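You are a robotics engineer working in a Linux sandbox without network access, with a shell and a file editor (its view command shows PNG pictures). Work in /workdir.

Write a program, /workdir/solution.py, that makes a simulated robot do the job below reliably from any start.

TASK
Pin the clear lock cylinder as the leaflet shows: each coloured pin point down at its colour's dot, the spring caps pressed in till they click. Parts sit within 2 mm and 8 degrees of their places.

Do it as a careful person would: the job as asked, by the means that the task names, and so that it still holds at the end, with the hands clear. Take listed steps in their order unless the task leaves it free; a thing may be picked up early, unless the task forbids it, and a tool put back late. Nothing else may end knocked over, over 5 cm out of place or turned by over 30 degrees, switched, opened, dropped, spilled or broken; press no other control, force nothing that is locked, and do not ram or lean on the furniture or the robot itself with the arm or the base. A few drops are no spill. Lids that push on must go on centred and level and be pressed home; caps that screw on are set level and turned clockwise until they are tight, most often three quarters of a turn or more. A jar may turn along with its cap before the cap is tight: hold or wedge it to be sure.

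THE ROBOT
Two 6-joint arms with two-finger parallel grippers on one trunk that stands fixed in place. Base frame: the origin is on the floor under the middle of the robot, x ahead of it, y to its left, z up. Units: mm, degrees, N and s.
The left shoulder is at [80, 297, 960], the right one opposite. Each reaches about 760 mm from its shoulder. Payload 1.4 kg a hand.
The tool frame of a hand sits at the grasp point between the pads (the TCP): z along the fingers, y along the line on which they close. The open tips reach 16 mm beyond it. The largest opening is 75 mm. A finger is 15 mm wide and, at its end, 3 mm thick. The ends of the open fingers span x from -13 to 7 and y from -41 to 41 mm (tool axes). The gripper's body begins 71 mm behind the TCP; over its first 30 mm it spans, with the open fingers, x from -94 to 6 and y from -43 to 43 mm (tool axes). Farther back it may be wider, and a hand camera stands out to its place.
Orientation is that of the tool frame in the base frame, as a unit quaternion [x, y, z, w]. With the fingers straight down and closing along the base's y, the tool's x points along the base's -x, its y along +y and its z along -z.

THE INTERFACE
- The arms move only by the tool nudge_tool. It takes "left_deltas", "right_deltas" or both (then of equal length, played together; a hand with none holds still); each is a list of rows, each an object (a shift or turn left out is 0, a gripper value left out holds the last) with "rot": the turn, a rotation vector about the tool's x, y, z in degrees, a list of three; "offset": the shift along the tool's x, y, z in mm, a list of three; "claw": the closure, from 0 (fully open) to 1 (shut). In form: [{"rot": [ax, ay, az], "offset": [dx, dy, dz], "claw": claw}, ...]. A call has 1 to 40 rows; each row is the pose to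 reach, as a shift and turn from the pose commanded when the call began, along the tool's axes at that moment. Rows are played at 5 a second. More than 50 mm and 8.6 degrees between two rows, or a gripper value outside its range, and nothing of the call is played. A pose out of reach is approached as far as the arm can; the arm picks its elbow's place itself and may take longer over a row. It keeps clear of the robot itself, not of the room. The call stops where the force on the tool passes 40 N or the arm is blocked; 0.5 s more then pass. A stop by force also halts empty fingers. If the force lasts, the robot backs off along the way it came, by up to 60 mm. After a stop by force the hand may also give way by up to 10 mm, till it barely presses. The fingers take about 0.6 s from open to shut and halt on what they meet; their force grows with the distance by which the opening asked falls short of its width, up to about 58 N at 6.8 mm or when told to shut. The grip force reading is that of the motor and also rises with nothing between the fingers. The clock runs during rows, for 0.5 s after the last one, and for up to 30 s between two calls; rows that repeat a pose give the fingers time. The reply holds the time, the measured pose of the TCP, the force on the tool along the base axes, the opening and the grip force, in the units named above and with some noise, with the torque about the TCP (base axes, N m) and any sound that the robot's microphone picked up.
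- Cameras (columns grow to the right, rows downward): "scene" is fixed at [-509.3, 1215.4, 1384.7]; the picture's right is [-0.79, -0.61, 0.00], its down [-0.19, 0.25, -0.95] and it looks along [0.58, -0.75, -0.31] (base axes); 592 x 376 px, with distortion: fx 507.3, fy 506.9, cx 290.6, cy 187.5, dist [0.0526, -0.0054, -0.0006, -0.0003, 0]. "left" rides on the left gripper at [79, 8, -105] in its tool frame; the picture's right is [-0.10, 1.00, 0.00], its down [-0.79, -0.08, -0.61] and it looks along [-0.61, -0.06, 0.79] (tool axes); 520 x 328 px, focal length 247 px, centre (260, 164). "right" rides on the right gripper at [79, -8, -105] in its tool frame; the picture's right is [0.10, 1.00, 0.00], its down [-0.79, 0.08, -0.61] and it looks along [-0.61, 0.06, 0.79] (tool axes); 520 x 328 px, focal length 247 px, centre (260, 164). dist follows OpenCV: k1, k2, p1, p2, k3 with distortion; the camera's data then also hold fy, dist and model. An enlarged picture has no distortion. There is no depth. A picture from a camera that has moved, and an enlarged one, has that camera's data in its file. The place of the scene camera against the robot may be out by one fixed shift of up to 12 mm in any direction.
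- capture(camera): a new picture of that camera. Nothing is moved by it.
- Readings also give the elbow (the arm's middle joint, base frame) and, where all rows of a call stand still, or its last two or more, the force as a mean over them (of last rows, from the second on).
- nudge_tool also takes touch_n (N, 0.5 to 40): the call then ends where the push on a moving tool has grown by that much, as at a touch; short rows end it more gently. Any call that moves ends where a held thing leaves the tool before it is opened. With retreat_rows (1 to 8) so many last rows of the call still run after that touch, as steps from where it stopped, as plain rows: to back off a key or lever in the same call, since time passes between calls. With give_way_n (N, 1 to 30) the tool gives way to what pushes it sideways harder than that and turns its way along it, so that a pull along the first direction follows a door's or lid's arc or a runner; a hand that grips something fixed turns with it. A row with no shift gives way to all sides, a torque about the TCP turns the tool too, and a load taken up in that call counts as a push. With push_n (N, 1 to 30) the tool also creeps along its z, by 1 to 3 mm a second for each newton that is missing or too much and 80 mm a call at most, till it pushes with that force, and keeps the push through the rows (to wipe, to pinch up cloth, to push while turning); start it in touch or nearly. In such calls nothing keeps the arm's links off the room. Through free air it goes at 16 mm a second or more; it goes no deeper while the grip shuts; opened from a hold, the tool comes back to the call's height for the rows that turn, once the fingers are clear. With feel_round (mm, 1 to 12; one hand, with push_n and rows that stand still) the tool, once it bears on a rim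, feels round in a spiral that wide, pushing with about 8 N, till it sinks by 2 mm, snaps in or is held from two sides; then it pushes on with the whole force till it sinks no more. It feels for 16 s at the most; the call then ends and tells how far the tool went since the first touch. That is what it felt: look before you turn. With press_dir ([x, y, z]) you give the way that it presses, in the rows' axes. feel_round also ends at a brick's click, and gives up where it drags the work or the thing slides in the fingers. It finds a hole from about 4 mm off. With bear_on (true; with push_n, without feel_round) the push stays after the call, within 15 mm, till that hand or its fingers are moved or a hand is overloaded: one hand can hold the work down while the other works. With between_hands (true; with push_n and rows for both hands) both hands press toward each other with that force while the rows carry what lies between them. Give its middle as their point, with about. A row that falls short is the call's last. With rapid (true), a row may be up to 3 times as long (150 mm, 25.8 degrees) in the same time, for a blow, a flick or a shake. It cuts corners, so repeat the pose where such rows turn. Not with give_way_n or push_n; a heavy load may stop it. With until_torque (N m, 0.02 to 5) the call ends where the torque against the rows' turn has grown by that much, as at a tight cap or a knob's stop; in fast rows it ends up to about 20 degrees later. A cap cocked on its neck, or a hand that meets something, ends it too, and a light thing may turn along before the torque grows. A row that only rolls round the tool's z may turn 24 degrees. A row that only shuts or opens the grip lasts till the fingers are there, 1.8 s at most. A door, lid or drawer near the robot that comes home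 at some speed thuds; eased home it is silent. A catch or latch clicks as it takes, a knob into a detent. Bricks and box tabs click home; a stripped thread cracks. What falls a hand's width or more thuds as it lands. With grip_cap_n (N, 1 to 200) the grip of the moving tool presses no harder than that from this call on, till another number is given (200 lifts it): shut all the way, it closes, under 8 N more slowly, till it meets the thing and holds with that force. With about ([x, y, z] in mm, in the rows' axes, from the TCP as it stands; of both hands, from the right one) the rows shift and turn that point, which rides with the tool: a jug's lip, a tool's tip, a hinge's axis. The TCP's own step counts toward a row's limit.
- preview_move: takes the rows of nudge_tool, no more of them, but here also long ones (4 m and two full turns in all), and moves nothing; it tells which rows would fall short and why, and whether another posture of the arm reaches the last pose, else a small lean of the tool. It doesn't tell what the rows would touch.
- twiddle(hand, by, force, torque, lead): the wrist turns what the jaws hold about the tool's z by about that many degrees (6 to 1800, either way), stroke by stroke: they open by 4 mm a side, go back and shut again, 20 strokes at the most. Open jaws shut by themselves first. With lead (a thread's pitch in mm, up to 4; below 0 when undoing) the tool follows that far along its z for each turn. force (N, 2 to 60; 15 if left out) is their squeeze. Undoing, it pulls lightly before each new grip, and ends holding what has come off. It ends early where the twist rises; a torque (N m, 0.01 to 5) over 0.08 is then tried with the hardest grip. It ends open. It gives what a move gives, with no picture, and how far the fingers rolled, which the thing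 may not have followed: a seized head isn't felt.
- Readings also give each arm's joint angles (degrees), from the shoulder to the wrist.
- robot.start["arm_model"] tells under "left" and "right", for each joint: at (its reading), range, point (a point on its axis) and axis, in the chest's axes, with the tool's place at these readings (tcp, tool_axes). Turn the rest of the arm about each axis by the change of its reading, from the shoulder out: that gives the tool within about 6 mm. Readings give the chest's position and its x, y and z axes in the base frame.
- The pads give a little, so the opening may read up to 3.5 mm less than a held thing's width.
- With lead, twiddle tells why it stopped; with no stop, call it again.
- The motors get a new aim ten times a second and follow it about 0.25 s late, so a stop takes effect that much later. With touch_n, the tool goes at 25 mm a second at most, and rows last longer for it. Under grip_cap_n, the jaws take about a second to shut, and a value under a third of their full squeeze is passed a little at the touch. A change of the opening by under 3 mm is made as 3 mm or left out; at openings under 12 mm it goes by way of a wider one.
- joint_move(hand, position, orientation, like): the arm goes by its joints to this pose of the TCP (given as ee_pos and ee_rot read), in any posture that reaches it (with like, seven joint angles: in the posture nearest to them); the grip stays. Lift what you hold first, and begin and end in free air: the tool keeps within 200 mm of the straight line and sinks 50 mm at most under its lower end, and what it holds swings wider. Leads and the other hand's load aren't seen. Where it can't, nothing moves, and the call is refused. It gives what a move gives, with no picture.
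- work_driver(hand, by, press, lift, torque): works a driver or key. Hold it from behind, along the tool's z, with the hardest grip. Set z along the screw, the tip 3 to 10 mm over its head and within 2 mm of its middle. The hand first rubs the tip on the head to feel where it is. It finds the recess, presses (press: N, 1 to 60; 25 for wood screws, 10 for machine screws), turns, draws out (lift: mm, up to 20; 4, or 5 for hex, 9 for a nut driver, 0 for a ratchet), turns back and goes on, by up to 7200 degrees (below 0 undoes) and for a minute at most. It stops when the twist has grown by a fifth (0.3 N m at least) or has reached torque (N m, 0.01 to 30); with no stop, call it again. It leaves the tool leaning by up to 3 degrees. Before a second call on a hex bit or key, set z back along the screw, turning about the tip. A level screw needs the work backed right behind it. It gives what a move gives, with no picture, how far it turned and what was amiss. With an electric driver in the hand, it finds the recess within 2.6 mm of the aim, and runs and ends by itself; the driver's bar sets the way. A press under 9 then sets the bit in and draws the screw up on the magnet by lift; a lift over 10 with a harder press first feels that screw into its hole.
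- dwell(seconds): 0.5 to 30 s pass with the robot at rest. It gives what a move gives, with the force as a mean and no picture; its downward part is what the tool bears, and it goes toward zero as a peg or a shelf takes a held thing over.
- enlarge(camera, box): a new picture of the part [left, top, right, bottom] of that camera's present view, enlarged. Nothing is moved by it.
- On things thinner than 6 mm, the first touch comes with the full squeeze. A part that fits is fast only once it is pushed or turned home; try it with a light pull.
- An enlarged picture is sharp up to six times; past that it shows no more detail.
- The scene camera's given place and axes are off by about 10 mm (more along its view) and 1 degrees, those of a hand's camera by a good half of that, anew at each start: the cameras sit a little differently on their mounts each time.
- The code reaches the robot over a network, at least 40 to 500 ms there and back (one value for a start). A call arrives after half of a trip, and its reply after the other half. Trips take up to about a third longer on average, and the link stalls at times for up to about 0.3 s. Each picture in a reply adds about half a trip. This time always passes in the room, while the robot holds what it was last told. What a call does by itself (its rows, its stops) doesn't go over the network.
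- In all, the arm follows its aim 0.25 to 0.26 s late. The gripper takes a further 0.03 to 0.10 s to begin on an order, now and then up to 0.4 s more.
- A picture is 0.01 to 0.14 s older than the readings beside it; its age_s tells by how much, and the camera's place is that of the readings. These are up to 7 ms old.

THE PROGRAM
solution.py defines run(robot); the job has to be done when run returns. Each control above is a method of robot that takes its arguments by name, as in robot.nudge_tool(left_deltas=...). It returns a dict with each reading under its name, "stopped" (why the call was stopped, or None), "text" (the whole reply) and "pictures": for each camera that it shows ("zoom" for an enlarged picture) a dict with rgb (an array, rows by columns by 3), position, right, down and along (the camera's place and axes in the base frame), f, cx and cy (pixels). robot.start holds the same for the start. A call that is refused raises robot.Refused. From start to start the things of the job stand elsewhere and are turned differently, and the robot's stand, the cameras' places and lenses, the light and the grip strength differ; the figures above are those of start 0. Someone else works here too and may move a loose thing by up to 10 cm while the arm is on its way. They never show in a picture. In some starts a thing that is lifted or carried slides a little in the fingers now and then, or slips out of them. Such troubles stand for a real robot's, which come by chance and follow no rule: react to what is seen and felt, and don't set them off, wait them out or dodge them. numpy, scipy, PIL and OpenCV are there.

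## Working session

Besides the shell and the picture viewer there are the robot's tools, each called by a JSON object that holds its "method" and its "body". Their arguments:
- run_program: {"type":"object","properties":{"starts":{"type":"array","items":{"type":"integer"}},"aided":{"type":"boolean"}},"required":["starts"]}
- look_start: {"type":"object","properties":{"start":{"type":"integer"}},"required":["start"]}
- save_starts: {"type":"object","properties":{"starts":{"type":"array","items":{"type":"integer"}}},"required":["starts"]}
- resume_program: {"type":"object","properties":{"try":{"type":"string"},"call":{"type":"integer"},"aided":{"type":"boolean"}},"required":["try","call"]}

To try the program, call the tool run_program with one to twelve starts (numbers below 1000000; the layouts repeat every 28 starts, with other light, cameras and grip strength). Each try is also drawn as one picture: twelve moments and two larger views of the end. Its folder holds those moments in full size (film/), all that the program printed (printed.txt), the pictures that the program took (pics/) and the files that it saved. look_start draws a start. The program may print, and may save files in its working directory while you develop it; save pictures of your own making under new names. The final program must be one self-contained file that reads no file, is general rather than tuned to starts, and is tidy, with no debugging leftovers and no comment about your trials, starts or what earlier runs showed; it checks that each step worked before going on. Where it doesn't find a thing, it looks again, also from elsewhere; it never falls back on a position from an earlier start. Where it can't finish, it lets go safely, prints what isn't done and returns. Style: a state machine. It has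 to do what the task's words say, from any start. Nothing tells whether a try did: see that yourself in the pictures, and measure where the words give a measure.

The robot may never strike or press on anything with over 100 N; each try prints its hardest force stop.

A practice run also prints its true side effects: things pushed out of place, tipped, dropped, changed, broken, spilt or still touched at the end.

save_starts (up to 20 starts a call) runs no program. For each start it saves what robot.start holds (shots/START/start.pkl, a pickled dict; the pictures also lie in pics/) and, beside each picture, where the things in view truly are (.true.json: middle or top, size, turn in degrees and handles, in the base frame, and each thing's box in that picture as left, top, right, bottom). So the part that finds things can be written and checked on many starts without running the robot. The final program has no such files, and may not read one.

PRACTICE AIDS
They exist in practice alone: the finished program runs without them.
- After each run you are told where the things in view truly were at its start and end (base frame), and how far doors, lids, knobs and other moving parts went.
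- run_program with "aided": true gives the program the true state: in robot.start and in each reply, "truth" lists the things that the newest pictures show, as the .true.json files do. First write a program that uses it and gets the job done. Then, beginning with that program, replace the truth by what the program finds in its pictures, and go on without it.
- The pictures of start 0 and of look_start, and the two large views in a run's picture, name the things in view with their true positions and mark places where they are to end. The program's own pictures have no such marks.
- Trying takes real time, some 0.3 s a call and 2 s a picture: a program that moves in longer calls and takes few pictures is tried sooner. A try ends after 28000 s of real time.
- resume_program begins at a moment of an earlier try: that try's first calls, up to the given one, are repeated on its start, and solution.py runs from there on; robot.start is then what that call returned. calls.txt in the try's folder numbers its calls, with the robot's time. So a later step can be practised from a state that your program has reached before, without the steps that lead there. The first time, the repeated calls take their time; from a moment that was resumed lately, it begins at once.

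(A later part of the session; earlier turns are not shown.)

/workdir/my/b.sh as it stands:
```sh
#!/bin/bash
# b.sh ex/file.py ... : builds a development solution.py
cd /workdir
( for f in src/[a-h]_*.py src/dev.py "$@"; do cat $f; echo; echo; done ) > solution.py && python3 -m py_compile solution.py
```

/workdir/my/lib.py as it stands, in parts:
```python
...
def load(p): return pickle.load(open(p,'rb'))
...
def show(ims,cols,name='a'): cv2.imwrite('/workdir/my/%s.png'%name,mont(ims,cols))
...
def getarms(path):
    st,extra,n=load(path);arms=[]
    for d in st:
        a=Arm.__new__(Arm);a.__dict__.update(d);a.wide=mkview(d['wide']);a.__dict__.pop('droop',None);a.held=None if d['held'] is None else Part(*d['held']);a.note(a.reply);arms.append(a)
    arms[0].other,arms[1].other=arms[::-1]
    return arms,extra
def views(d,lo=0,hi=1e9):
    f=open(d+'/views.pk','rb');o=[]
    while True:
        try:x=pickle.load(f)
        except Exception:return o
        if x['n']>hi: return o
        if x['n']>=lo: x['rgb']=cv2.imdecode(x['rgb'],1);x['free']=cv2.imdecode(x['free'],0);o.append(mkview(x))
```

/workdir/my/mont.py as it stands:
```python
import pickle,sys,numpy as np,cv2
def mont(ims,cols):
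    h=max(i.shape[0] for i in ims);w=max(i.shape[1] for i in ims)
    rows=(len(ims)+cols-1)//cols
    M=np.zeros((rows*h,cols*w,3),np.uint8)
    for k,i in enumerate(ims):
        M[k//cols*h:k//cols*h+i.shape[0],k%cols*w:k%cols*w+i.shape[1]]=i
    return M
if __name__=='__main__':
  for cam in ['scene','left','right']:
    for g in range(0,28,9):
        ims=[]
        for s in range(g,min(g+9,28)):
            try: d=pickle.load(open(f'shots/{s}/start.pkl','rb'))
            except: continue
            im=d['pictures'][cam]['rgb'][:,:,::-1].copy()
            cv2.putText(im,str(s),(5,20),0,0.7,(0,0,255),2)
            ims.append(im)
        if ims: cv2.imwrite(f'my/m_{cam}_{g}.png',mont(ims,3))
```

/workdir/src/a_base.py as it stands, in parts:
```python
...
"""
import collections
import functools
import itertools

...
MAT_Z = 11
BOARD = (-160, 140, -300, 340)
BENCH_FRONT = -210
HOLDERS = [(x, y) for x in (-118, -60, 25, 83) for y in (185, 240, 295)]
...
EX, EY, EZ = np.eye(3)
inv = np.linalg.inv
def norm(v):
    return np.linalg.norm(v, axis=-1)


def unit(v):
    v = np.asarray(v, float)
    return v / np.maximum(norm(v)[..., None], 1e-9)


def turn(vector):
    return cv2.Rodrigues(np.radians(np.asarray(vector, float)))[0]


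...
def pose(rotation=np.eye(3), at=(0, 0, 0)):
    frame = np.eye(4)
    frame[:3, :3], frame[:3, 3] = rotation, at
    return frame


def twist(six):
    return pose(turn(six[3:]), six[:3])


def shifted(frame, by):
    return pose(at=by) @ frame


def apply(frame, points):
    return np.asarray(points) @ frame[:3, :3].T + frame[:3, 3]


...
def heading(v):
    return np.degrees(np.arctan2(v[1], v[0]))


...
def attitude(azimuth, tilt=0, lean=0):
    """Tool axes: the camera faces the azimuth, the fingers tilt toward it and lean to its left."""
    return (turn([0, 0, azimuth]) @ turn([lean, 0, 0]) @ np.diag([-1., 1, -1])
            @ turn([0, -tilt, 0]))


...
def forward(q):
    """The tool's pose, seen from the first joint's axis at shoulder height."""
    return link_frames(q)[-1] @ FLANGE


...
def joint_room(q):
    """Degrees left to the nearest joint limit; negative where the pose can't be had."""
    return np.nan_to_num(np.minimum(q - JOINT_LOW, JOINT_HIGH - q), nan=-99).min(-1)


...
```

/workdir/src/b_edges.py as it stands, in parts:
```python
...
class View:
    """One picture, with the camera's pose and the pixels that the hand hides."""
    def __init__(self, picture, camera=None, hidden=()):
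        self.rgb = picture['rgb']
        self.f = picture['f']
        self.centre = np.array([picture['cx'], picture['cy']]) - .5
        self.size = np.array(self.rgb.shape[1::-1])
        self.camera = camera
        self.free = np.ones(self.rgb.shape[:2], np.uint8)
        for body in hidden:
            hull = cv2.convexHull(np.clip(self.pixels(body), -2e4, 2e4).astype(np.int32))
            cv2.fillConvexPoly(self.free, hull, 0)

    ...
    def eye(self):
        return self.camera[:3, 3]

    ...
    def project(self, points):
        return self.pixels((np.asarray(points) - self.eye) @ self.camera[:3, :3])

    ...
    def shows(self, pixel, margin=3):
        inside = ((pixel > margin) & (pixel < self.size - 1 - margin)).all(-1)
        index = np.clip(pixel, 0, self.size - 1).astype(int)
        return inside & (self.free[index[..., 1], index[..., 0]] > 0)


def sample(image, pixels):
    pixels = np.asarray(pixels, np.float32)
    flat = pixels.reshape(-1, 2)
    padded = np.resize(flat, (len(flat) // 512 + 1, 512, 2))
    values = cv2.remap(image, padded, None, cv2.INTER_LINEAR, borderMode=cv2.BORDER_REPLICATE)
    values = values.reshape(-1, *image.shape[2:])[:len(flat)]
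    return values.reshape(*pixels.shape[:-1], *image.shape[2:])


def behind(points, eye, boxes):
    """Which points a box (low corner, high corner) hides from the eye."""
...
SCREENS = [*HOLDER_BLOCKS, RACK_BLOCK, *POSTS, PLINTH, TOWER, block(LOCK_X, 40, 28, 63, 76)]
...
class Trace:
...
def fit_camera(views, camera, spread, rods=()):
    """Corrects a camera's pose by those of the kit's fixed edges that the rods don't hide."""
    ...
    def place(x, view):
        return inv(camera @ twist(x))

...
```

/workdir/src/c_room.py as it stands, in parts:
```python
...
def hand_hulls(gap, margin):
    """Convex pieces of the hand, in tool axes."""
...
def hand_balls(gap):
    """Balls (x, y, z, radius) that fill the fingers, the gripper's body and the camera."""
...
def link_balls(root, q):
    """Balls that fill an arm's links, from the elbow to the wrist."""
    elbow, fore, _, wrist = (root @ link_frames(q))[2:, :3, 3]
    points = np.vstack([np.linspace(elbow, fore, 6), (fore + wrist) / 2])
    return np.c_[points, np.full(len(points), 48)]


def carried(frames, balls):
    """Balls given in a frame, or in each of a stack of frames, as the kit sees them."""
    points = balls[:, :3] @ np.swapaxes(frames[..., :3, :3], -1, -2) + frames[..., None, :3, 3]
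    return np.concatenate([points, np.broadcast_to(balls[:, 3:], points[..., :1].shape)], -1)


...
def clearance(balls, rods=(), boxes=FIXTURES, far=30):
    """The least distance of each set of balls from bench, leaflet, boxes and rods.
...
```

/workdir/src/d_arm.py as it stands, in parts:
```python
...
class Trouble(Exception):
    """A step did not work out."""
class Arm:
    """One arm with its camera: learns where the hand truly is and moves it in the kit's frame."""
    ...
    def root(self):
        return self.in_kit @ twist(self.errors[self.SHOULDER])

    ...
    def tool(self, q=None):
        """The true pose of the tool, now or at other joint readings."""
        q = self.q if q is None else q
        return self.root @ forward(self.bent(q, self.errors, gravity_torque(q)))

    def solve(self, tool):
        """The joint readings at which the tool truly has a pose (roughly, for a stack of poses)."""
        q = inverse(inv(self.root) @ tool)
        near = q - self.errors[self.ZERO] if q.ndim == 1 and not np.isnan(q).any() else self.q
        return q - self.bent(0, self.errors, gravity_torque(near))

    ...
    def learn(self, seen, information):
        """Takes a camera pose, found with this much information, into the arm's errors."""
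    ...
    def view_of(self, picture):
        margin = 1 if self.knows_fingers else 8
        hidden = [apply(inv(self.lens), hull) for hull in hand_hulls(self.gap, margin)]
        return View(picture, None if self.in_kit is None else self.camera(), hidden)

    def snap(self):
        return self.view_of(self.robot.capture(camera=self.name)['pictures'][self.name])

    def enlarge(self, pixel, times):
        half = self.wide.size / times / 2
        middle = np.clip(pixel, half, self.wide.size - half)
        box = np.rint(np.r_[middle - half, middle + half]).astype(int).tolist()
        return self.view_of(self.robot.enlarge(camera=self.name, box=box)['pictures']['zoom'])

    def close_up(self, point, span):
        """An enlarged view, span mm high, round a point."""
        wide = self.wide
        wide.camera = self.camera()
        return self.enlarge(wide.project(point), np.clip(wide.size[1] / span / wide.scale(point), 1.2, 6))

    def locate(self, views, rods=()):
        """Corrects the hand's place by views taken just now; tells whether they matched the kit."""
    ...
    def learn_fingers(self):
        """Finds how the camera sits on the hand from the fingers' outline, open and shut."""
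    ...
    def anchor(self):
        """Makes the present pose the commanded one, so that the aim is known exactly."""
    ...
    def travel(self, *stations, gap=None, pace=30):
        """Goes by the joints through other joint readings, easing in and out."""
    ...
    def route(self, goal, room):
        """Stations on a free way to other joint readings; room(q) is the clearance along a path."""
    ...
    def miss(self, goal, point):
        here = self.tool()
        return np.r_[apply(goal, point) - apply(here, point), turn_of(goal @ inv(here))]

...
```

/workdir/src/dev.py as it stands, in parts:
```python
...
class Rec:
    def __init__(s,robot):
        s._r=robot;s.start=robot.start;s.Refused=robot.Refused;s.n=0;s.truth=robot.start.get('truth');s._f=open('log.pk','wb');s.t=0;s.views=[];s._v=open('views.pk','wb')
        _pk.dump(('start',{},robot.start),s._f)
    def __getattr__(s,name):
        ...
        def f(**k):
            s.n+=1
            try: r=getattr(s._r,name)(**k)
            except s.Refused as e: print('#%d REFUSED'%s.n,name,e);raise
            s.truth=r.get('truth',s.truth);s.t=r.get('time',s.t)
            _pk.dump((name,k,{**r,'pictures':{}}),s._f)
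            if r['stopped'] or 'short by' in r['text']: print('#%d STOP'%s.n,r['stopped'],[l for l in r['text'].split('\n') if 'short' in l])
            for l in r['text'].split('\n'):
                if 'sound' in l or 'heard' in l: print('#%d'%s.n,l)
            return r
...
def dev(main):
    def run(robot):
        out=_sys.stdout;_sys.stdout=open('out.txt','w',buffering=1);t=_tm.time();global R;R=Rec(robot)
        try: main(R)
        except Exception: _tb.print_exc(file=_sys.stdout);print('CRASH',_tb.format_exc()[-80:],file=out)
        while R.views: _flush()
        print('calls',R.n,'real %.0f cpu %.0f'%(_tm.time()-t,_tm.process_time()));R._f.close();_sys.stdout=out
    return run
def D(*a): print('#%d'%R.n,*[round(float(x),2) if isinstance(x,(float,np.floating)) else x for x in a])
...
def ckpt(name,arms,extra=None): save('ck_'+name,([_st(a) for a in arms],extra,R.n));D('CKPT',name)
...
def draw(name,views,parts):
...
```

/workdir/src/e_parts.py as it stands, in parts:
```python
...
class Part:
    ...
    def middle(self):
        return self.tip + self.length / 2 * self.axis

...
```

View /workdir/my/a.png

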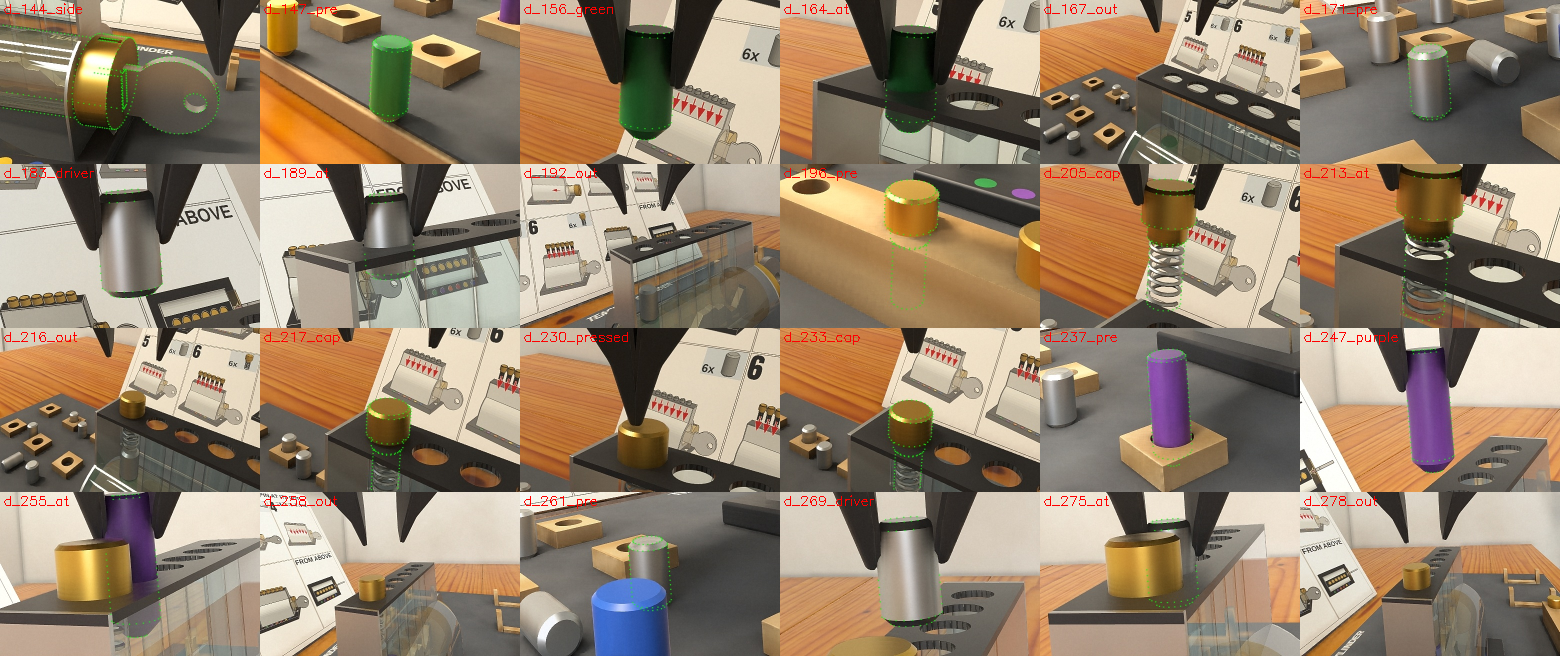

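```bash
cd /workdir && python3 - <<'E'
s=open('src/d_arm.py').read()
s=s.replace('''    def close_up(self, point, span):''','''    def panorama(self):
        """The whole view at twice the detail, put together from its enlarged quarters."""
        w, h = (self.wide.size // 2).tolist()
        tiles = [[self.robot.enlarge(camera=self.name, box=[x, y, x + w, y + h])['pictures']['zoom']
                  for x in (0, w)] for y in (0, h)]
        whole = np.vstack([np.hstack([tile['rgb'] for tile in row]) for row in tiles])
        return self.view_of(dict(tiles[0][0], rgb=whole))

    def close_up(self, point, span):''')
open('src/d_arm.py','w').write(s)
E
cat > src/h_job.py <<'E'
# ---------------------------------------------------------------- the job

STATIONS = (400, 290, 180, 70, -40, -160, -290, -430)


class Job:
    """The state machine. Each state is a method that returns the next one."""

    def __init__(self, robot):
        self.robot = robot
        self.arms = [Arm(robot, 'left'), Arm(robot, 'right')]
        self.arms[0].other, self.arms[1].other = self.arms[::-1]
        self.loose, self.fitted = [], []

    # ---- getting about

    def rods(self, but=None):
        return [rod for part in self.loose + self.fitted if part is not but for rod in part.rods()]

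    def go(self, arm, q, gap=None):
        """Takes an arm to other joint readings by a free way, the other arm resting at home."""
        if q is not arm.home:
            self.park(arm.other)
        rods = self.rods() + [(ball[:3], EZ, ball[3], ball[3] + 10) for ball in arm.other.balls()]
        balls = np.vstack([hand_balls(width) for width in {arm.gap, arm.gap if gap is None else gap}])
        if arm.held:
            balls = np.vstack([balls, carried(arm.held.frame, arm.held.balls())])

        def room(path):
            return clearance(np.array([np.vstack([carried(arm.tool(at), balls), link_balls(arm.root, at)])
                                       for at in path]), rods)

        if not arm.travel(*arm.route(q, room), gap=gap):
            raise Trouble(f'the {arm.name} arm was stopped on its way')

    def park(self, arm):
        if np.abs(arm.q - arm.home).max() > 5:
            self.go(arm, arm.home)

    # ---- finding the kit and the hands' true places

    def find_kit(self, arm):
        ahead = -25 * arm.side
        if arm.other.in_kit is not None:
            ahead = heading(apply(arm.other.shoulder @ inv(arm.other.root), (-90, 40, 0)) - arm.shoulder[:3, 3])
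        for posture, sweep in itertools.product(((22, 88, 76), (5, 100, 72), (30, 70, 70)), (0, -15, 15)):
            arm.travel(np.array([ahead + sweep * arm.side, *posture, 0, 0]))
            view = arm.snap()
            view.camera = shifted(arm.shoulder @ forward(arm.q) @ arm.mount, -BENCH_HEIGHT * EZ)
            camera = find_kit(view)
            if camera is not None:
                arm.in_kit = shifted(arm.shoulder, camera[:3, 3] - view.eye - BENCH_HEIGHT * EZ)
                x, information, _ = fit_camera([view], camera, np.diag([1, 1, 1, .2, .2, .2])**2)
                arm.learn(camera @ twist(x), information)
                return
        raise Trouble(f'the {arm.name} camera does not find the kit')

    def calibrate(self, arm):
        """Looks at the kit from ever more different postures, then at the fingers."""
        rng, matched = np.random.default_rng(0), 0
        for _ in range(20000):
            target = rng.uniform((-120, 100 * arm.side, MAT_Z), (0, 160 + 100 * arm.side, MAT_Z))
            axes = attitude(rng.uniform(-100, 100), rng.uniform(-25, 25), rng.normal() * 12)
            sight, lens = axes @ (-.45, 0, .89), axes @ arm.mount[:3, 3]
            distance = (rng.uniform(180, 215) + lens[2] - MAT_Z) / sight[2]
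            q = arm.solve(pose(axes, target + sight * distance - lens))
            if joint_room(q) > 2 and q[2] < 135 and abs(q[4]) < 40 and np.abs(q - arm.q).max() < 25 + 20 * matched:
                arm.travel(q)
                matched += arm.locate([arm.snap()])
                if matched >= 7:
                    arm.learn_fingers()
                    if arm.knows_fingers:
                        return
        raise Trouble(f'the {arm.name} hand cannot be calibrated')

    def wake(self):
        for arm in self.arms:
            arm.anchor()
            arm.travel(arm.home, gap=0)
        for arm in self.arms:
            self.find_kit(arm)
            self.calibrate(arm)
            arm.travel(arm.home, gap=0)

    # ---- finding the parts

    def overlook(self, x, y):
        """A view down on the bench from about over a place."""
        arm = min(self.arms, key=lambda arm: norm(arm.root[:2, 3] - (x, y)))
        outward = unit(((x, y, 0) - arm.root[:3, 3]) * (1, 1, 0))
        for short in range(0, 300, 5):
            axes = turn(np.cross(outward, EZ) * short / 5) @ attitude(0, -10)
            q = arm.solve(pose(axes, (x, y, 175) - short * outward))
            if joint_room(q) > 4 and q[2] > 40:
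                break
        self.go(arm, q, gap=0)
        view = arm.panorama()
        return [view] if arm.locate([view], self.rods()) else []
E
python3 - <<'E'
s=open('/workdir/src/a_base.py').read()
s=s.replace("BENCH_FRONT = -210","BENCH_FRONT, BENCH_HEIGHT = -210, 740")
open('/workdir/src/a_base.py','w').write(s)
s=open('/workdir/src/dev.py').read()
s=s.replace("s.t=r.get('time',s.t)\n","s.t=r.get('time',s.t)\n            for t in r.get('truth') or []: s.TR[t['name'],tuple(t['centre'])]=dict(t,n=s.n)\n").replace("s.views=[];","s.views=[];s.TR={};")
s+='''_loc=Arm.locate
def _locate(self,*a,**k):
    b=self.tool();ok=_loc(self,*a,**k);D('  loc',self.name,'OK' if ok else 'FAIL',self.match,-self.miss(b,(0,0,10))[:3].round(1));return ok
Arm.locate=_locate
'''
open('/workdir/src/dev.py','w').write(s)
E
cat > ex/s1.py <<'E'
@dev
def run(robot):
    j=Job(robot);j.wake();V=[]
    for y in STATIONS: V+=j.overlook(-75,y)
    ckpt('sur',j.arms,list(R.TR.values()))
E
my/b.sh ex/s1.py
```

```text
(no output)
```

{"method": "run_program", "body": {"starts": [0,1,6,11], "aided": true}}

```text
start 0: the program ran to its end; ended at 151 s after 89 calls; force stops 0; side effects: none; picture: runs/024_start0/film.png
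truly, at the start (base frame, mm): cylinder core middle [419.0, -459.0, 767.0], turned 166.0 degrees; giant key middle [582.0, -181.0, 780.0], turned -90.0 degrees; green key pin middle [389.0, 156.0, 763.0], turned 73.0 degrees; driver pin middle [551.0, 348.0, 750.0], turned 129.0 degrees; purple key pin middle [440.0, 185.0, 768.0], turned -90.0 degrees; driver pin middle [525.0, 240.0, 761.0], turned -90.0 degrees; orange key pin middle [486.0, 314.0, 765.0], turned 48.0 degrees; driver pin middle [516.0, 203.0, 761.0], turned 134.0 degrees; red key pin middle [423.0, 363.0, 746.0], turned 176.0 degrees; driver pin middle [623.0, 298.0, 761.0], turned -144.0 degrees; yellow key pin middle [344.0, 273.0, 762.0], turned 66.0 degrees; driver pin middle [583.0, 240.0, 761.0], turned -90.0 degrees; blue key pin middle [440.0, 240.0, 766.0], turned -90.0 degrees; driver pin middle [583.0, 155.0, 761.0], turned -33.0 degrees; spring cap middle [378.0, 118.0, 771.0], turned -90.0 degrees; spring cap middle [378.0, 76.0, 771.0], turned -90.0 degrees
truly, at the end (base frame, mm): cylinder core middle [419.0, -459.0, 767.0], turned 166.0 degrees; giant key middle [582.0, -181.0, 780.0], turned -90.0 degrees; green key pin middle [389.0, 156.0, 763.0], turned 73.0 degrees; driver pin middle [551.0, 348.0, 750.0], turned 129.0 degrees; purple key pin middle [440.0, 185.0, 768.0], turned -90.0 degrees; driver pin middle [525.0, 240.0, 761.0], turned -90.0 degrees; orange key pin middle [486.0, 314.0, 765.0], turned 48.0 degrees; driver pin middle [516.0, 203.0, 761.0], turned 134.0 degrees; red key pin middle [423.0, 363.0, 746.0], turned 176.0 degrees; driver pin middle [623.0, 298.0, 761.0], turned -144.0 degrees; yellow key pin middle [344.0, 273.0, 762.0], turned 66.0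 degrees; driver pin middle [583.0, 240.0, 761.0], turned -90.0 degrees; blue key pin middle [440.0, 240.0, 766.0], turned -90.0 degrees; driver pin middle [583.0, 155.0, 761.0], turned -33.0 degrees; spring cap middle [378.0, 118.0, 771.0], turned -90.0 degrees; spring cap middle [378.0, 76.0, 771.0], turned -90.0 degrees

start 1: the program ran to its end; ended at 112 s after 89 calls; force stops 0; side effects: none; picture: runs/024_start1/film.png
truly, at the start (base frame, mm): cylinder core middle [579.0, -310.0, 777.0], turned 21.0 degrees; giant key middle [682.0, -231.0, 780.0], turned -90.0 degrees; green key pin middle [455.0, 113.0, 763.0], turned -65.0 degrees; driver pin middle [621.0, 301.0, 746.0], turned -6.0 degrees; purple key pin middle [540.0, 135.0, 768.0], turned -90.0 degrees; driver pin middle [650.0, 210.0, 761.0], turned 1.0 degrees; orange key pin middle [500.0, 287.0, 765.0], turned -112.0 degrees; driver pin middle [562.0, 95.0, 761.0], turned 44.0 degrees; red key pin middle [482.0, 245.0, 760.0], turned -90.0 degrees; driver pin middle [674.0, 305.0, 746.0], turned -179.0 degrees; yellow key pin middle [461.0, 204.0, 762.0], turned 48.0 degrees; driver pin middle [683.0, 190.0, 761.0], turned -90.0 degrees; blue key pin middle [540.0, 190.0, 766.0], turned -90.0 degrees; driver pin middle [691.0, 103.0, 761.0], turned 25.0 degrees; spring cap middle [478.0, 68.0, 771.0], turned -90.0 degrees; spring cap middle [396.0, 57.0, 747.0], turned -19.0 degrees
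truly, at the end (base frame, mm): cylinder core middle [579.0, -310.0, 777.0], turned 21.0 degrees; giant key middle [682.0, -231.0, 780.0], turned -90.0 degrees; green key pin middle [455.0, 113.0, 763.0], turned -65.0 degrees; driver pin middle [621.0, 301.0, 746.0], turned -6.0 degrees; purple key pin middle [540.0, 135.0, 768.0], turned -90.0 degrees; driver pin middle [650.0, 210.0, 761.0], turned 1.0 degrees; orange key pin middle [500.0, 287.0, 765.0], turned -112.0 degrees; driver pin middle [562.0, 95.0, 761.0], turned 44.0 degrees; red key pin middle [482.0, 245.0, 760.0], turned -90.0 degrees; driver pin middle [674.0, 305.0, 746.0], turned -179.0 degrees; yellow key pin middle [461.0, 204.0, 762.0], turned 48.0 degrees; driver pin middle [683.0, 190.0, 761.0], turned -90.0 degrees; blue key pin middle [540.0, 190.0, 766.0], turned -90.0 degrees; driver pin middle [691.0, 103.0, 761.0], turned 25.0 degrees; spring cap middle [478.0, 68.0, 771.0], turned -90.0 degrees; spring cap middle [396.0, 57.0, 747.0], turned -19.0 degrees

start 6: the program ran to its end; ended at 138 s after 87 calls; force stops 0; side effects: none; picture: runs/024_start6/film.png
truly, at the start (base frame, mm): cylinder core middle [495.0, -340.0, 777.0], turned -109.0 degrees; giant key middle [582.0, -281.0, 780.0], turned -90.0 degrees; green key pin middle [410.0, 91.0, 763.0], turned -63.0 degrees; driver pin middle [524.0, 232.0, 761.0], turned 159.0 degrees; purple key pin middle [440.0, 85.0, 768.0], turned -90.0 degrees; driver pin middle [515.0, 108.0, 759.0], turned 5.0 degrees; orange key pin middle [482.0, 271.0, 754.0], turned -58.0 degrees; driver pin middle [508.0, 60.0, 761.0], turned -2.0 degrees; red key pin middle [399.0, 283.0, 750.0], turned 159.0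 degrees; driver pin middle [557.0, 199.0, 761.0], turned 112.0 degrees; yellow key pin middle [332.0, 180.0, 751.0], turned -77.0 degrees; driver pin middle [561.0, 110.0, 761.0], turned 132.0 degrees; blue key pin middle [474.0, 133.0, 766.0], turned -1.0 degrees; driver pin middle [568.0, 58.0, 761.0], turned 42.0 degrees; spring cap middle [304.0, 5.0, 747.0], turned -3.0 degrees; spring cap middle [378.0, -24.0, 771.0], turned -90.0 degrees
truly, at the end (base frame, mm): cylinder core middle [495.0, -340.0, 777.0], turned -109.0 degrees; giant key middle [582.0, -281.0, 780.0], turned -90.0 degrees; green key pin middle [410.0, 91.0, 763.0], turned -63.0 degrees; driver pin middle [524.0, 232.0, 761.0], turned 159.0 degrees; purple key pin middle [440.0, 85.0, 768.0], turned -90.0 degrees; driver pin middle [515.0, 108.0, 759.0], turned 5.0 degrees; orange key pin middle [482.0, 271.0, 754.0], turned -58.0 degrees; driver pin middle [508.0, 60.0, 761.0], turned -2.0 degrees; red key pin middle [399.0, 283.0, 750.0], turned 159.0 degrees; driver pin middle [557.0, 199.0, 761.0], turned 112.0 degrees; yellow key pin middle [332.0, 180.0, 751.0], turned -77.0 degrees; driver pin middle [561.0, 110.0, 761.0], turned 132.0 degrees; blue key pin middle [474.0, 133.0, 766.0], turned -1.0 degrees; driver pin middle [568.0, 58.0, 761.0], turned 42.0 degrees; spring cap middle [304.0, 5.0, 747.0], turned -3.0 degrees; spring cap middle [378.0, -24.0, 771.0], turned -90.0 degrees

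start 11: the program ran to its end; ended at 107 s after 87 calls; force stops 0; side effects: none; picture: runs/024_start11/film.png
truly, at the start (base frame, mm): cylinder core middle [445.0, -304.0, 780.0], turned -90.0 degrees; giant key middle [632.0, -281.0, 780.0], turned -90.0 degrees; green key pin middle [373.0, 71.0, 746.0], turned -88.0 degrees; driver pin middle [563.0, 230.0, 761.0], turned -146.0 degrees; purple key pin middle [529.0, 93.0, 768.0], turned -150.0 degrees; driver pin middle [595.0, 138.0, 761.0], turned 44.0 degrees; orange key pin middle [455.0, 249.0, 754.0], turned 146.0 degrees; driver pin middle [557.0, 104.0, 761.0], turned -90.0 degrees; red key pin middle [432.0, 195.0, 760.0], turned -90.0 degrees; driver pin middle [676.0, 260.0, 750.0], turned 93.0 degrees; yellow key pin middle [378.0, 142.0, 746.0], turned 92.0 degrees; driver pin middle [651.0, 154.0, 761.0], turned -125.0 degrees; blue key pin middle [510.0, 152.0, 766.0], turned 92.0 degrees; driver pin middle [653.0, 44.0, 761.0], turned 179.0 degrees; spring cap middle [428.0, 18.0, 771.0], turned -90.0 degrees; spring cap middle [428.0, -24.0, 771.0], turned -90.0 degrees
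truly, at the end (base frame, mm): cylinder core middle [445.0, -304.0, 780.0], turned -90.0 degrees; giant key middle [632.0, -281.0, 780.0], turned -90.0 degrees; green key pin middle [373.0, 71.0, 746.0], turned -88.0 degrees; driver pin middle [563.0, 230.0, 761.0], turned -146.0 degrees; purple key pin middle [529.0, 93.0, 768.0], turned -150.0 degrees; driver pin middle [595.0, 138.0, 761.0], turned 44.0 degrees; orange key pin middle [455.0, 249.0, 754.0], turned 146.0 degrees; driver pin middle [557.0, 104.0, 761.0], turned -90.0 degrees; red key pin middle [432.0, 195.0, 760.0], turned -90.0 degrees; driver pin middle [676.0, 260.0, 750.0], turned 93.0 degrees; yellow key pin middle [378.0, 142.0, 746.0], turned 92.0 degrees; driver pin middle [651.0, 154.0, 761.0], turned -125.0 degrees; blue key pin middle [510.0, 152.0, 766.0], turned 92.0 degrees; driver pin middle [653.0, 44.0, 761.0], turned 179.0 degrees; spring cap middle [428.0, 18.0, 771.0], turned -90.0 degrees; spring cap middle [428.0, -24.0, 771.0], turned -90.0 degrees
```

```bash
cd /workdir; paste <(cut -c1-48 runs/024_start0/out.txt) <(cut -c1-48 runs/024_start1/out.txt) | expand -t 52; tail -qn1 runs/024_*/out.txt; grep -c FAIL runs/024_*/out.txt; cat > my/t.py <<'E'
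exec(open('/workdir/my/lib.py').read())
V=[v for v in views('runs/024_start1') if v.size[0]>600];print([v.eye.round() for v in V])
show([cv2.resize(v.rgb[::-1,::-1,::-1],None,fx=.5,fy=.5,interpolation=cv2.INTER_AREA) for v in V],3)
E
python3 my/t.py
```

```text
#8   loc left OK 0.76 [-1.5  6.7  0.6]              #8   loc left OK 0.86 [ 2.5 -1.9 -7.3]
#10   loc left OK 0.87 [-1.   0.5  2.6]             #10   loc left OK 0.88 [ 2.8  1.5 -1. ]
#12   loc left OK 0.82 [ 0.2 -0.9 -0.9]             #12   loc left OK 0.91 [ 2.4 -0.5 -1.4]
#14   loc left OK 0.81 [-0.5  1.4  0.7]             #14   loc left OK 0.83 [-0.   0.5 -0.7]
#16   loc left OK 0.85 [ 0.4 -0.2 -0.1]             #16   loc left OK 0.92 [-1.1  1.6  0.1]
#18   loc left OK 0.72 [ 0.1  0.4 -0.4]             #18   loc left OK 0.9 [ 0.1 -0.3 -0.3]
#20   loc left OK 0.86 [0.2 0.  0.1]                #20   loc left OK 0.72 [-0.3  0.1 -0.7]
#31   loc right OK 0.82 [-0.6 -1.3 -2.4]            #31   loc right OK 0.8 [-3.5 -4.1 -3.8]
#33   loc right OK 0.91 [-0.3  1.9  2.4]            #33   loc right OK 0.88 [ 0.2 -2.5  5.4]
#35   loc right OK 0.81 [ 2.7  1.7 -1.2]            #35   loc right OK 0.79 [ 5.5  1.9 -3.3]
#37   loc right OK 0.81 [ 0.4  1.6 -0.3]            #37   loc right OK 0.85 [0.3 0.  0.3]
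#39   loc right OK 0.84 [-0.  -0.6 -0.2]            #39   loc right OK 0.85 [ 0.5 -0.1 -0.2]
#41   loc right OK 0.88 [ 0.6  1.3 -0.2]            #41   loc right OK 0.75 [-0.2  0.   0. ]
#43   loc right OK 0.87 [ 0.1  0.3 -0.3]            #43   loc right OK 0.88 [0.1 1.  0.1]
#53   loc left OK 0.82 [ 0.9 -1.4 -0.8]             #53   loc left OK 0.88 [ 1.6 -1.1 -0.9]
#58   loc left OK 0.76 [-1.6 -0.6  0.1]             #58   loc left OK 0.88 [-0.4  0.7 -0.1]
#63   loc left OK 0.8 [-0.3  0.2 -0.7]              #63   loc left OK 0.83 [-0.2  0.3 -0.3]
#68   loc left OK 0.84 [ 0.3  0.4 -0. ]             #68   loc left OK 0.82 [ 0.4  0.4 -0.1]
#74   loc right OK 0.85 [-0.2 -0.4 -0.4]            #74   loc right OK 0.87 [ 0.  -0.5  0.1]
#79   loc right OK 0.83 [0.3 0.3 0.1]               #79   loc right OK 0.87 [-0.1 -0.  -0.4]
#84   loc right OK 0.87 [ 0.   0.5 -0. ]            #84   loc right OK 0.86 [ 1.  -0.3 -0.5]
#89   loc right OK 0.79 [ 0.3  1.4 -0.1]            #89   loc right OK 0.75 [-0.1  1.  -0.5]
#89 CKPT sur                                        #89 CKPT sur
calls 89 real 95 cpu 4                              calls 89 real 76 cpu 4
calls 89 real 95 cpu 4
calls 89 real 76 cpu 4
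calls 87 real 72 cpu 4
calls 87 real 88 cpu 4
runs/024_start0/out.txt:0
runs/024_start1/out.txt:0
runs/024_start11/out.txt:0
runs/024_start6/out.txt:0
[array([-217.,  400.,  290.]), array([-216.,  307.,  287.]), array([-226.,  218.,  284.]), array([-238.,  134.,  280.]), array([-212.,  -81.,  286.]), array([-206., -175.,  286.]), array([-200., -288.,  287.]), array([-208., -403.,  285.])]
```

View /workdir/my/a.png

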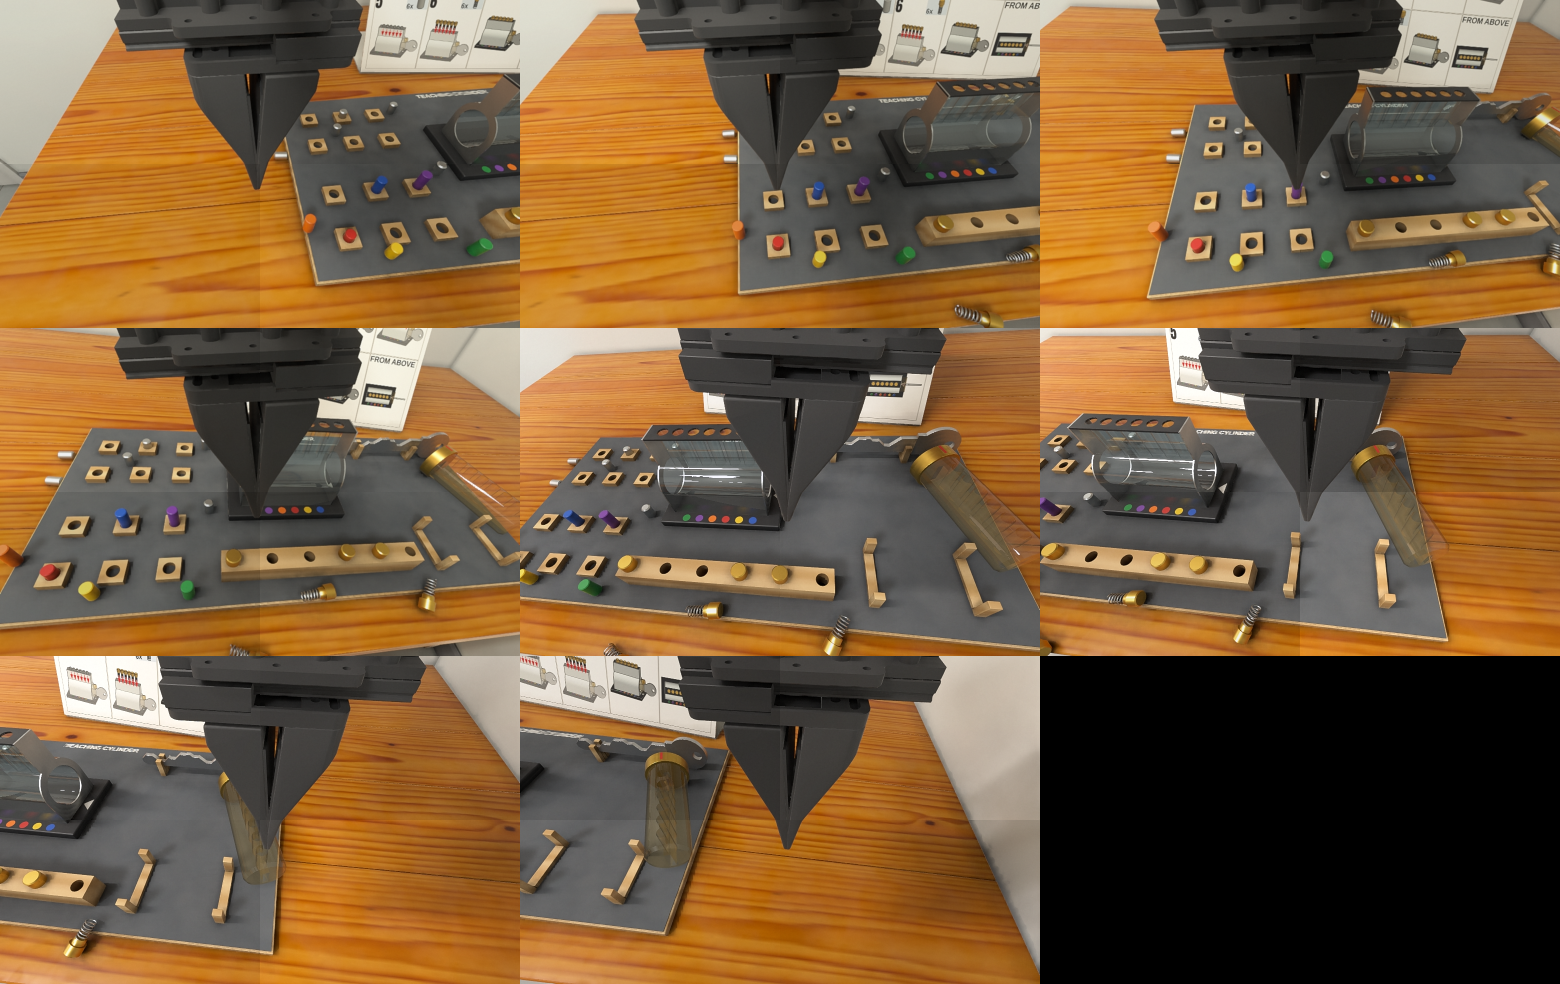

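```bash
cd /workdir && cat >> src/g_plan.py <<'E'


def vantages(arms, spots, weights, count, rng):
    """Arms and joint readings from which, taken together, the spots are seen best from above."""
    options = []
    for arm in arms:
        draws = rng.uniform((-140, -30, -20, -230, -480), (140, 15, 20, 50, 480), (2500, 5))
        tools = np.array([pose(attitude(*draw[:3]), (*draw[3:], 180)) for draw in draws])
        q = arm.solve(tools)
        view = View(arm.robot.start['pictures'][arm.name], None,
                    [apply(inv(arm.lens), hull) for hull in hand_hulls(0, 4)])
        for k in np.nonzero((joint_room(q) > 5) & (q[:, 2] > 40) & (q[:, 2] < 140))[0]:
            view.camera = tools[k] @ arm.lens
            seen = view.shows(view.project(spots), 15) & ~behind(spots, view.eye, SCREENS[-2:])
            options.append((arm, q[k], view.eye, seen * unit(view.eye - spots)[:, 2]**4))
    chosen = []
    for _ in range(count):
        best = max(options, key=lambda option: weights @ option[3])
        weights = weights * (1 - .6 * best[3])
        options = [option for option in options if norm(option[2] - best[2]) > 90]
        chosen.append(best)
    return [option[:2] for option in sorted(chosen, key=lambda o: (o[0].name, o[1][5] > 0, o[2][1]))]
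E
python3 - <<'E'
s=open('/workdir/src/h_job.py').read()
s=s[:s.index("    def overlook")]+'''    def overlook(self, count, middle, spread):
        """Views down on the bench, most of them round a place."""
        spots = np.mgrid[-240:150:30, -510:480:30, 15:16].reshape(3, -1).T.astype(float)
        weights = 1 / (1 + (norm(spots[:, :2] - middle[:2]) / spread)**4)
        views = []
        for arm, q in vantages(self.arms, spots, weights, count, self.rng):
            self.go(arm, q, gap=0)
            views.append(arm.panorama())
            arm.locate(views[-1:], self.rods())
        return views
'''
s=s.replace("STATIONS = (400, 290, 180, 70, -40, -160, -290, -430)\n\n","").replace("        self.loose, self.fitted = [], []\n","        self.loose, self.fitted = [], []\n        self.rng = np.random.default_rng(1)\n")
open('/workdir/src/h_job.py','w').write(s)
s=open('/workdir/src/d_arm.py').read()
s=s.replace('''        whole = np.vstack([np.hstack([tile['rgb'] for tile in row]) for row in tiles])
''','''        whole = joined(*[joined(upper['rgb'], lower['rgb']) for upper, lower in zip(*tiles)])
''')
open('/workdir/src/d_arm.py','w').write(s)
s=open('/workdir/src/b_edges.py').read()
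s=s.replace('''def sample(''','''def joined(upper, lower):
    """Two pictures put together with their exposures matched, rows and columns swapped."""
    gain = np.sqrt(np.median((upper[-2:] + 1.) / (lower[:2] + 1.)))
    whole = np.clip(np.vstack([upper / gain, lower * gain]), 0, 255).astype(np.uint8)
    return np.ascontiguousarray(whole.swapaxes(0, 1))


def sample(''')
open('/workdir/src/b_edges.py','w').write(s)
s=open('/workdir/my/lib.py').read()
s=s.replace("    arms[0].other,arms[1].other=arms[::-1]\n","    arms[0].other,arms[1].other=arms[::-1]\n    for a in arms: a.robot=type('R',(),dict(start=load('/workdir/shots/0/start.pkl')))\n")
open('/workdir/my/lib.py','w').write(s)
s=open('/workdir/src/g_plan.py').read()
s=s.replace('''        view = View(arm.robot.start['pictures'][arm.name], None,
                    [apply(inv(arm.lens), hull) for hull in hand_hulls(0, 4)])
''','''        view = copy.deepcopy(arm.wide)
        view.hide([apply(inv(arm.lens), hull) for hull in hand_hulls(0, 4)])
''')
open('/workdir/src/g_plan.py','w').write(s)
s=open('/workdir/src/b_edges.py').read()
s=s.replace('''        for body in hidden:
''','''        self.hide(hidden)

    def hide(self, bodies):
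        for body in bodies:
''')
open('/workdir/src/b_edges.py','w').write(s)
s=open('/workdir/src/a_base.py').read()
s=s.replace("import collections\n","import collections\nimport copy\n")
open('/workdir/src/a_base.py','w').write(s)
E
cat > ex/s1.py <<'E'
@dev
def run(robot):
    j=Job(robot);j.wake();j.overlook(11,np.array([-50,100]),400)
    ckpt('sur',j.arms,list(R.TR.values()))
E
my/b.sh ex/s1.py; cat > my/t.py <<'E'
exec(open('/workdir/my/lib.py').read())
for s in(0,1):
    arms,T=getarms('runs/024_start%d/ck_sur.pkl'%s)
    spots = np.mgrid[-240:150:30, -510:480:30, 15:16].reshape(3, -1).T.astype(float);t=time.time()
    for a,q in vantages(arms,spots,1/(1+(norm(spots[:,:2]-(-50,100))/400)**4),11,np.random.default_rng(1)): print(a.name,q.round(),(a.tool(q)@a.lens)[:3,3].round())
    print(time.time()-t)
E
python3 my/t.py
```

```text
left [-29.  48.  57.  78. -22. -70.] [-129.  -14.  300.]
left [ 13.  21. 103.  58. -26. -88.] [-73. 253. 303.]
left [-38.  48.  59.  76.  26.  88.] [  5. 124. 302.]
left [-12.  33.  82.  75.  21.  85.] [-34. 351. 298.]
left [ 2. 24. 93. 69. 15. 49.] [-159.  412.  296.]
right [  12.   31.   88.   60.  -30. -103.] [  12. -344.  314.]
right [  24.   34.   80.   63.  -21. -104.] [  33. -241.  310.]
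right [ 44.  18. 107.  48. -29. -92.] [ -87. -156.  315.]
right [ 40.  56.  46.  68. -31. -98.] [ 54. -75. 315.]
right [17. 33. 84. 76. 22. 30.] [-199. -148.  307.]
right [38. 36. 76. 72. 18. 54.] [-243.   -5.  306.]
0.3846476078033447
left [-33.  41.  66.  62. -17. -58.] [-284.   34.  294.]
left [  -1.    8.  121.   38.  -26. -109.] [-215.  209.  320.]
left [  4.  42.  70.  68. -27. -99.] [-73. 246. 319.]
left [-39.  41.  74.  55.  28.  99.] [-93. 152. 319.]
left [-17.  12. 117.  33.  27.  96.] [-183.  381.  317.]
left [-6. 38. 74. 50. 13. 89.] [-69. 433. 302.]
right [  2.  39.  68.  68. -13. -80.] [-104. -374.  304.]
right [  15.   40.   70.   66.  -22. -100.] [ -45. -264.  313.]
right [  29.   25.   96.   42.  -26. -105.] [ -93. -159.  316.]
right [ 44.  54.  46.  63. -20. -93.] [-65.  14. 308.]
right [19. 51. 51. 79. 23. 40.] [-213.  -42.  302.]
0.2913644313812256
```

```bash
cd /workdir && ls runs | tail -5 && my/b.sh ex/s1.py && tail -8 solution.py && free -m | head -2
```

```text
023_start20
024_start0
024_start1
024_start11
024_start6


@dev
def run(robot):
    j=Job(robot);j.wake();j.overlook(11,np.array([-50,100]),400)
    ckpt('sur',j.arms,list(R.TR.values()))


               total        used        free      shared  buff/cache   available
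Mem:            3984         274        3802          13          62        3710
```

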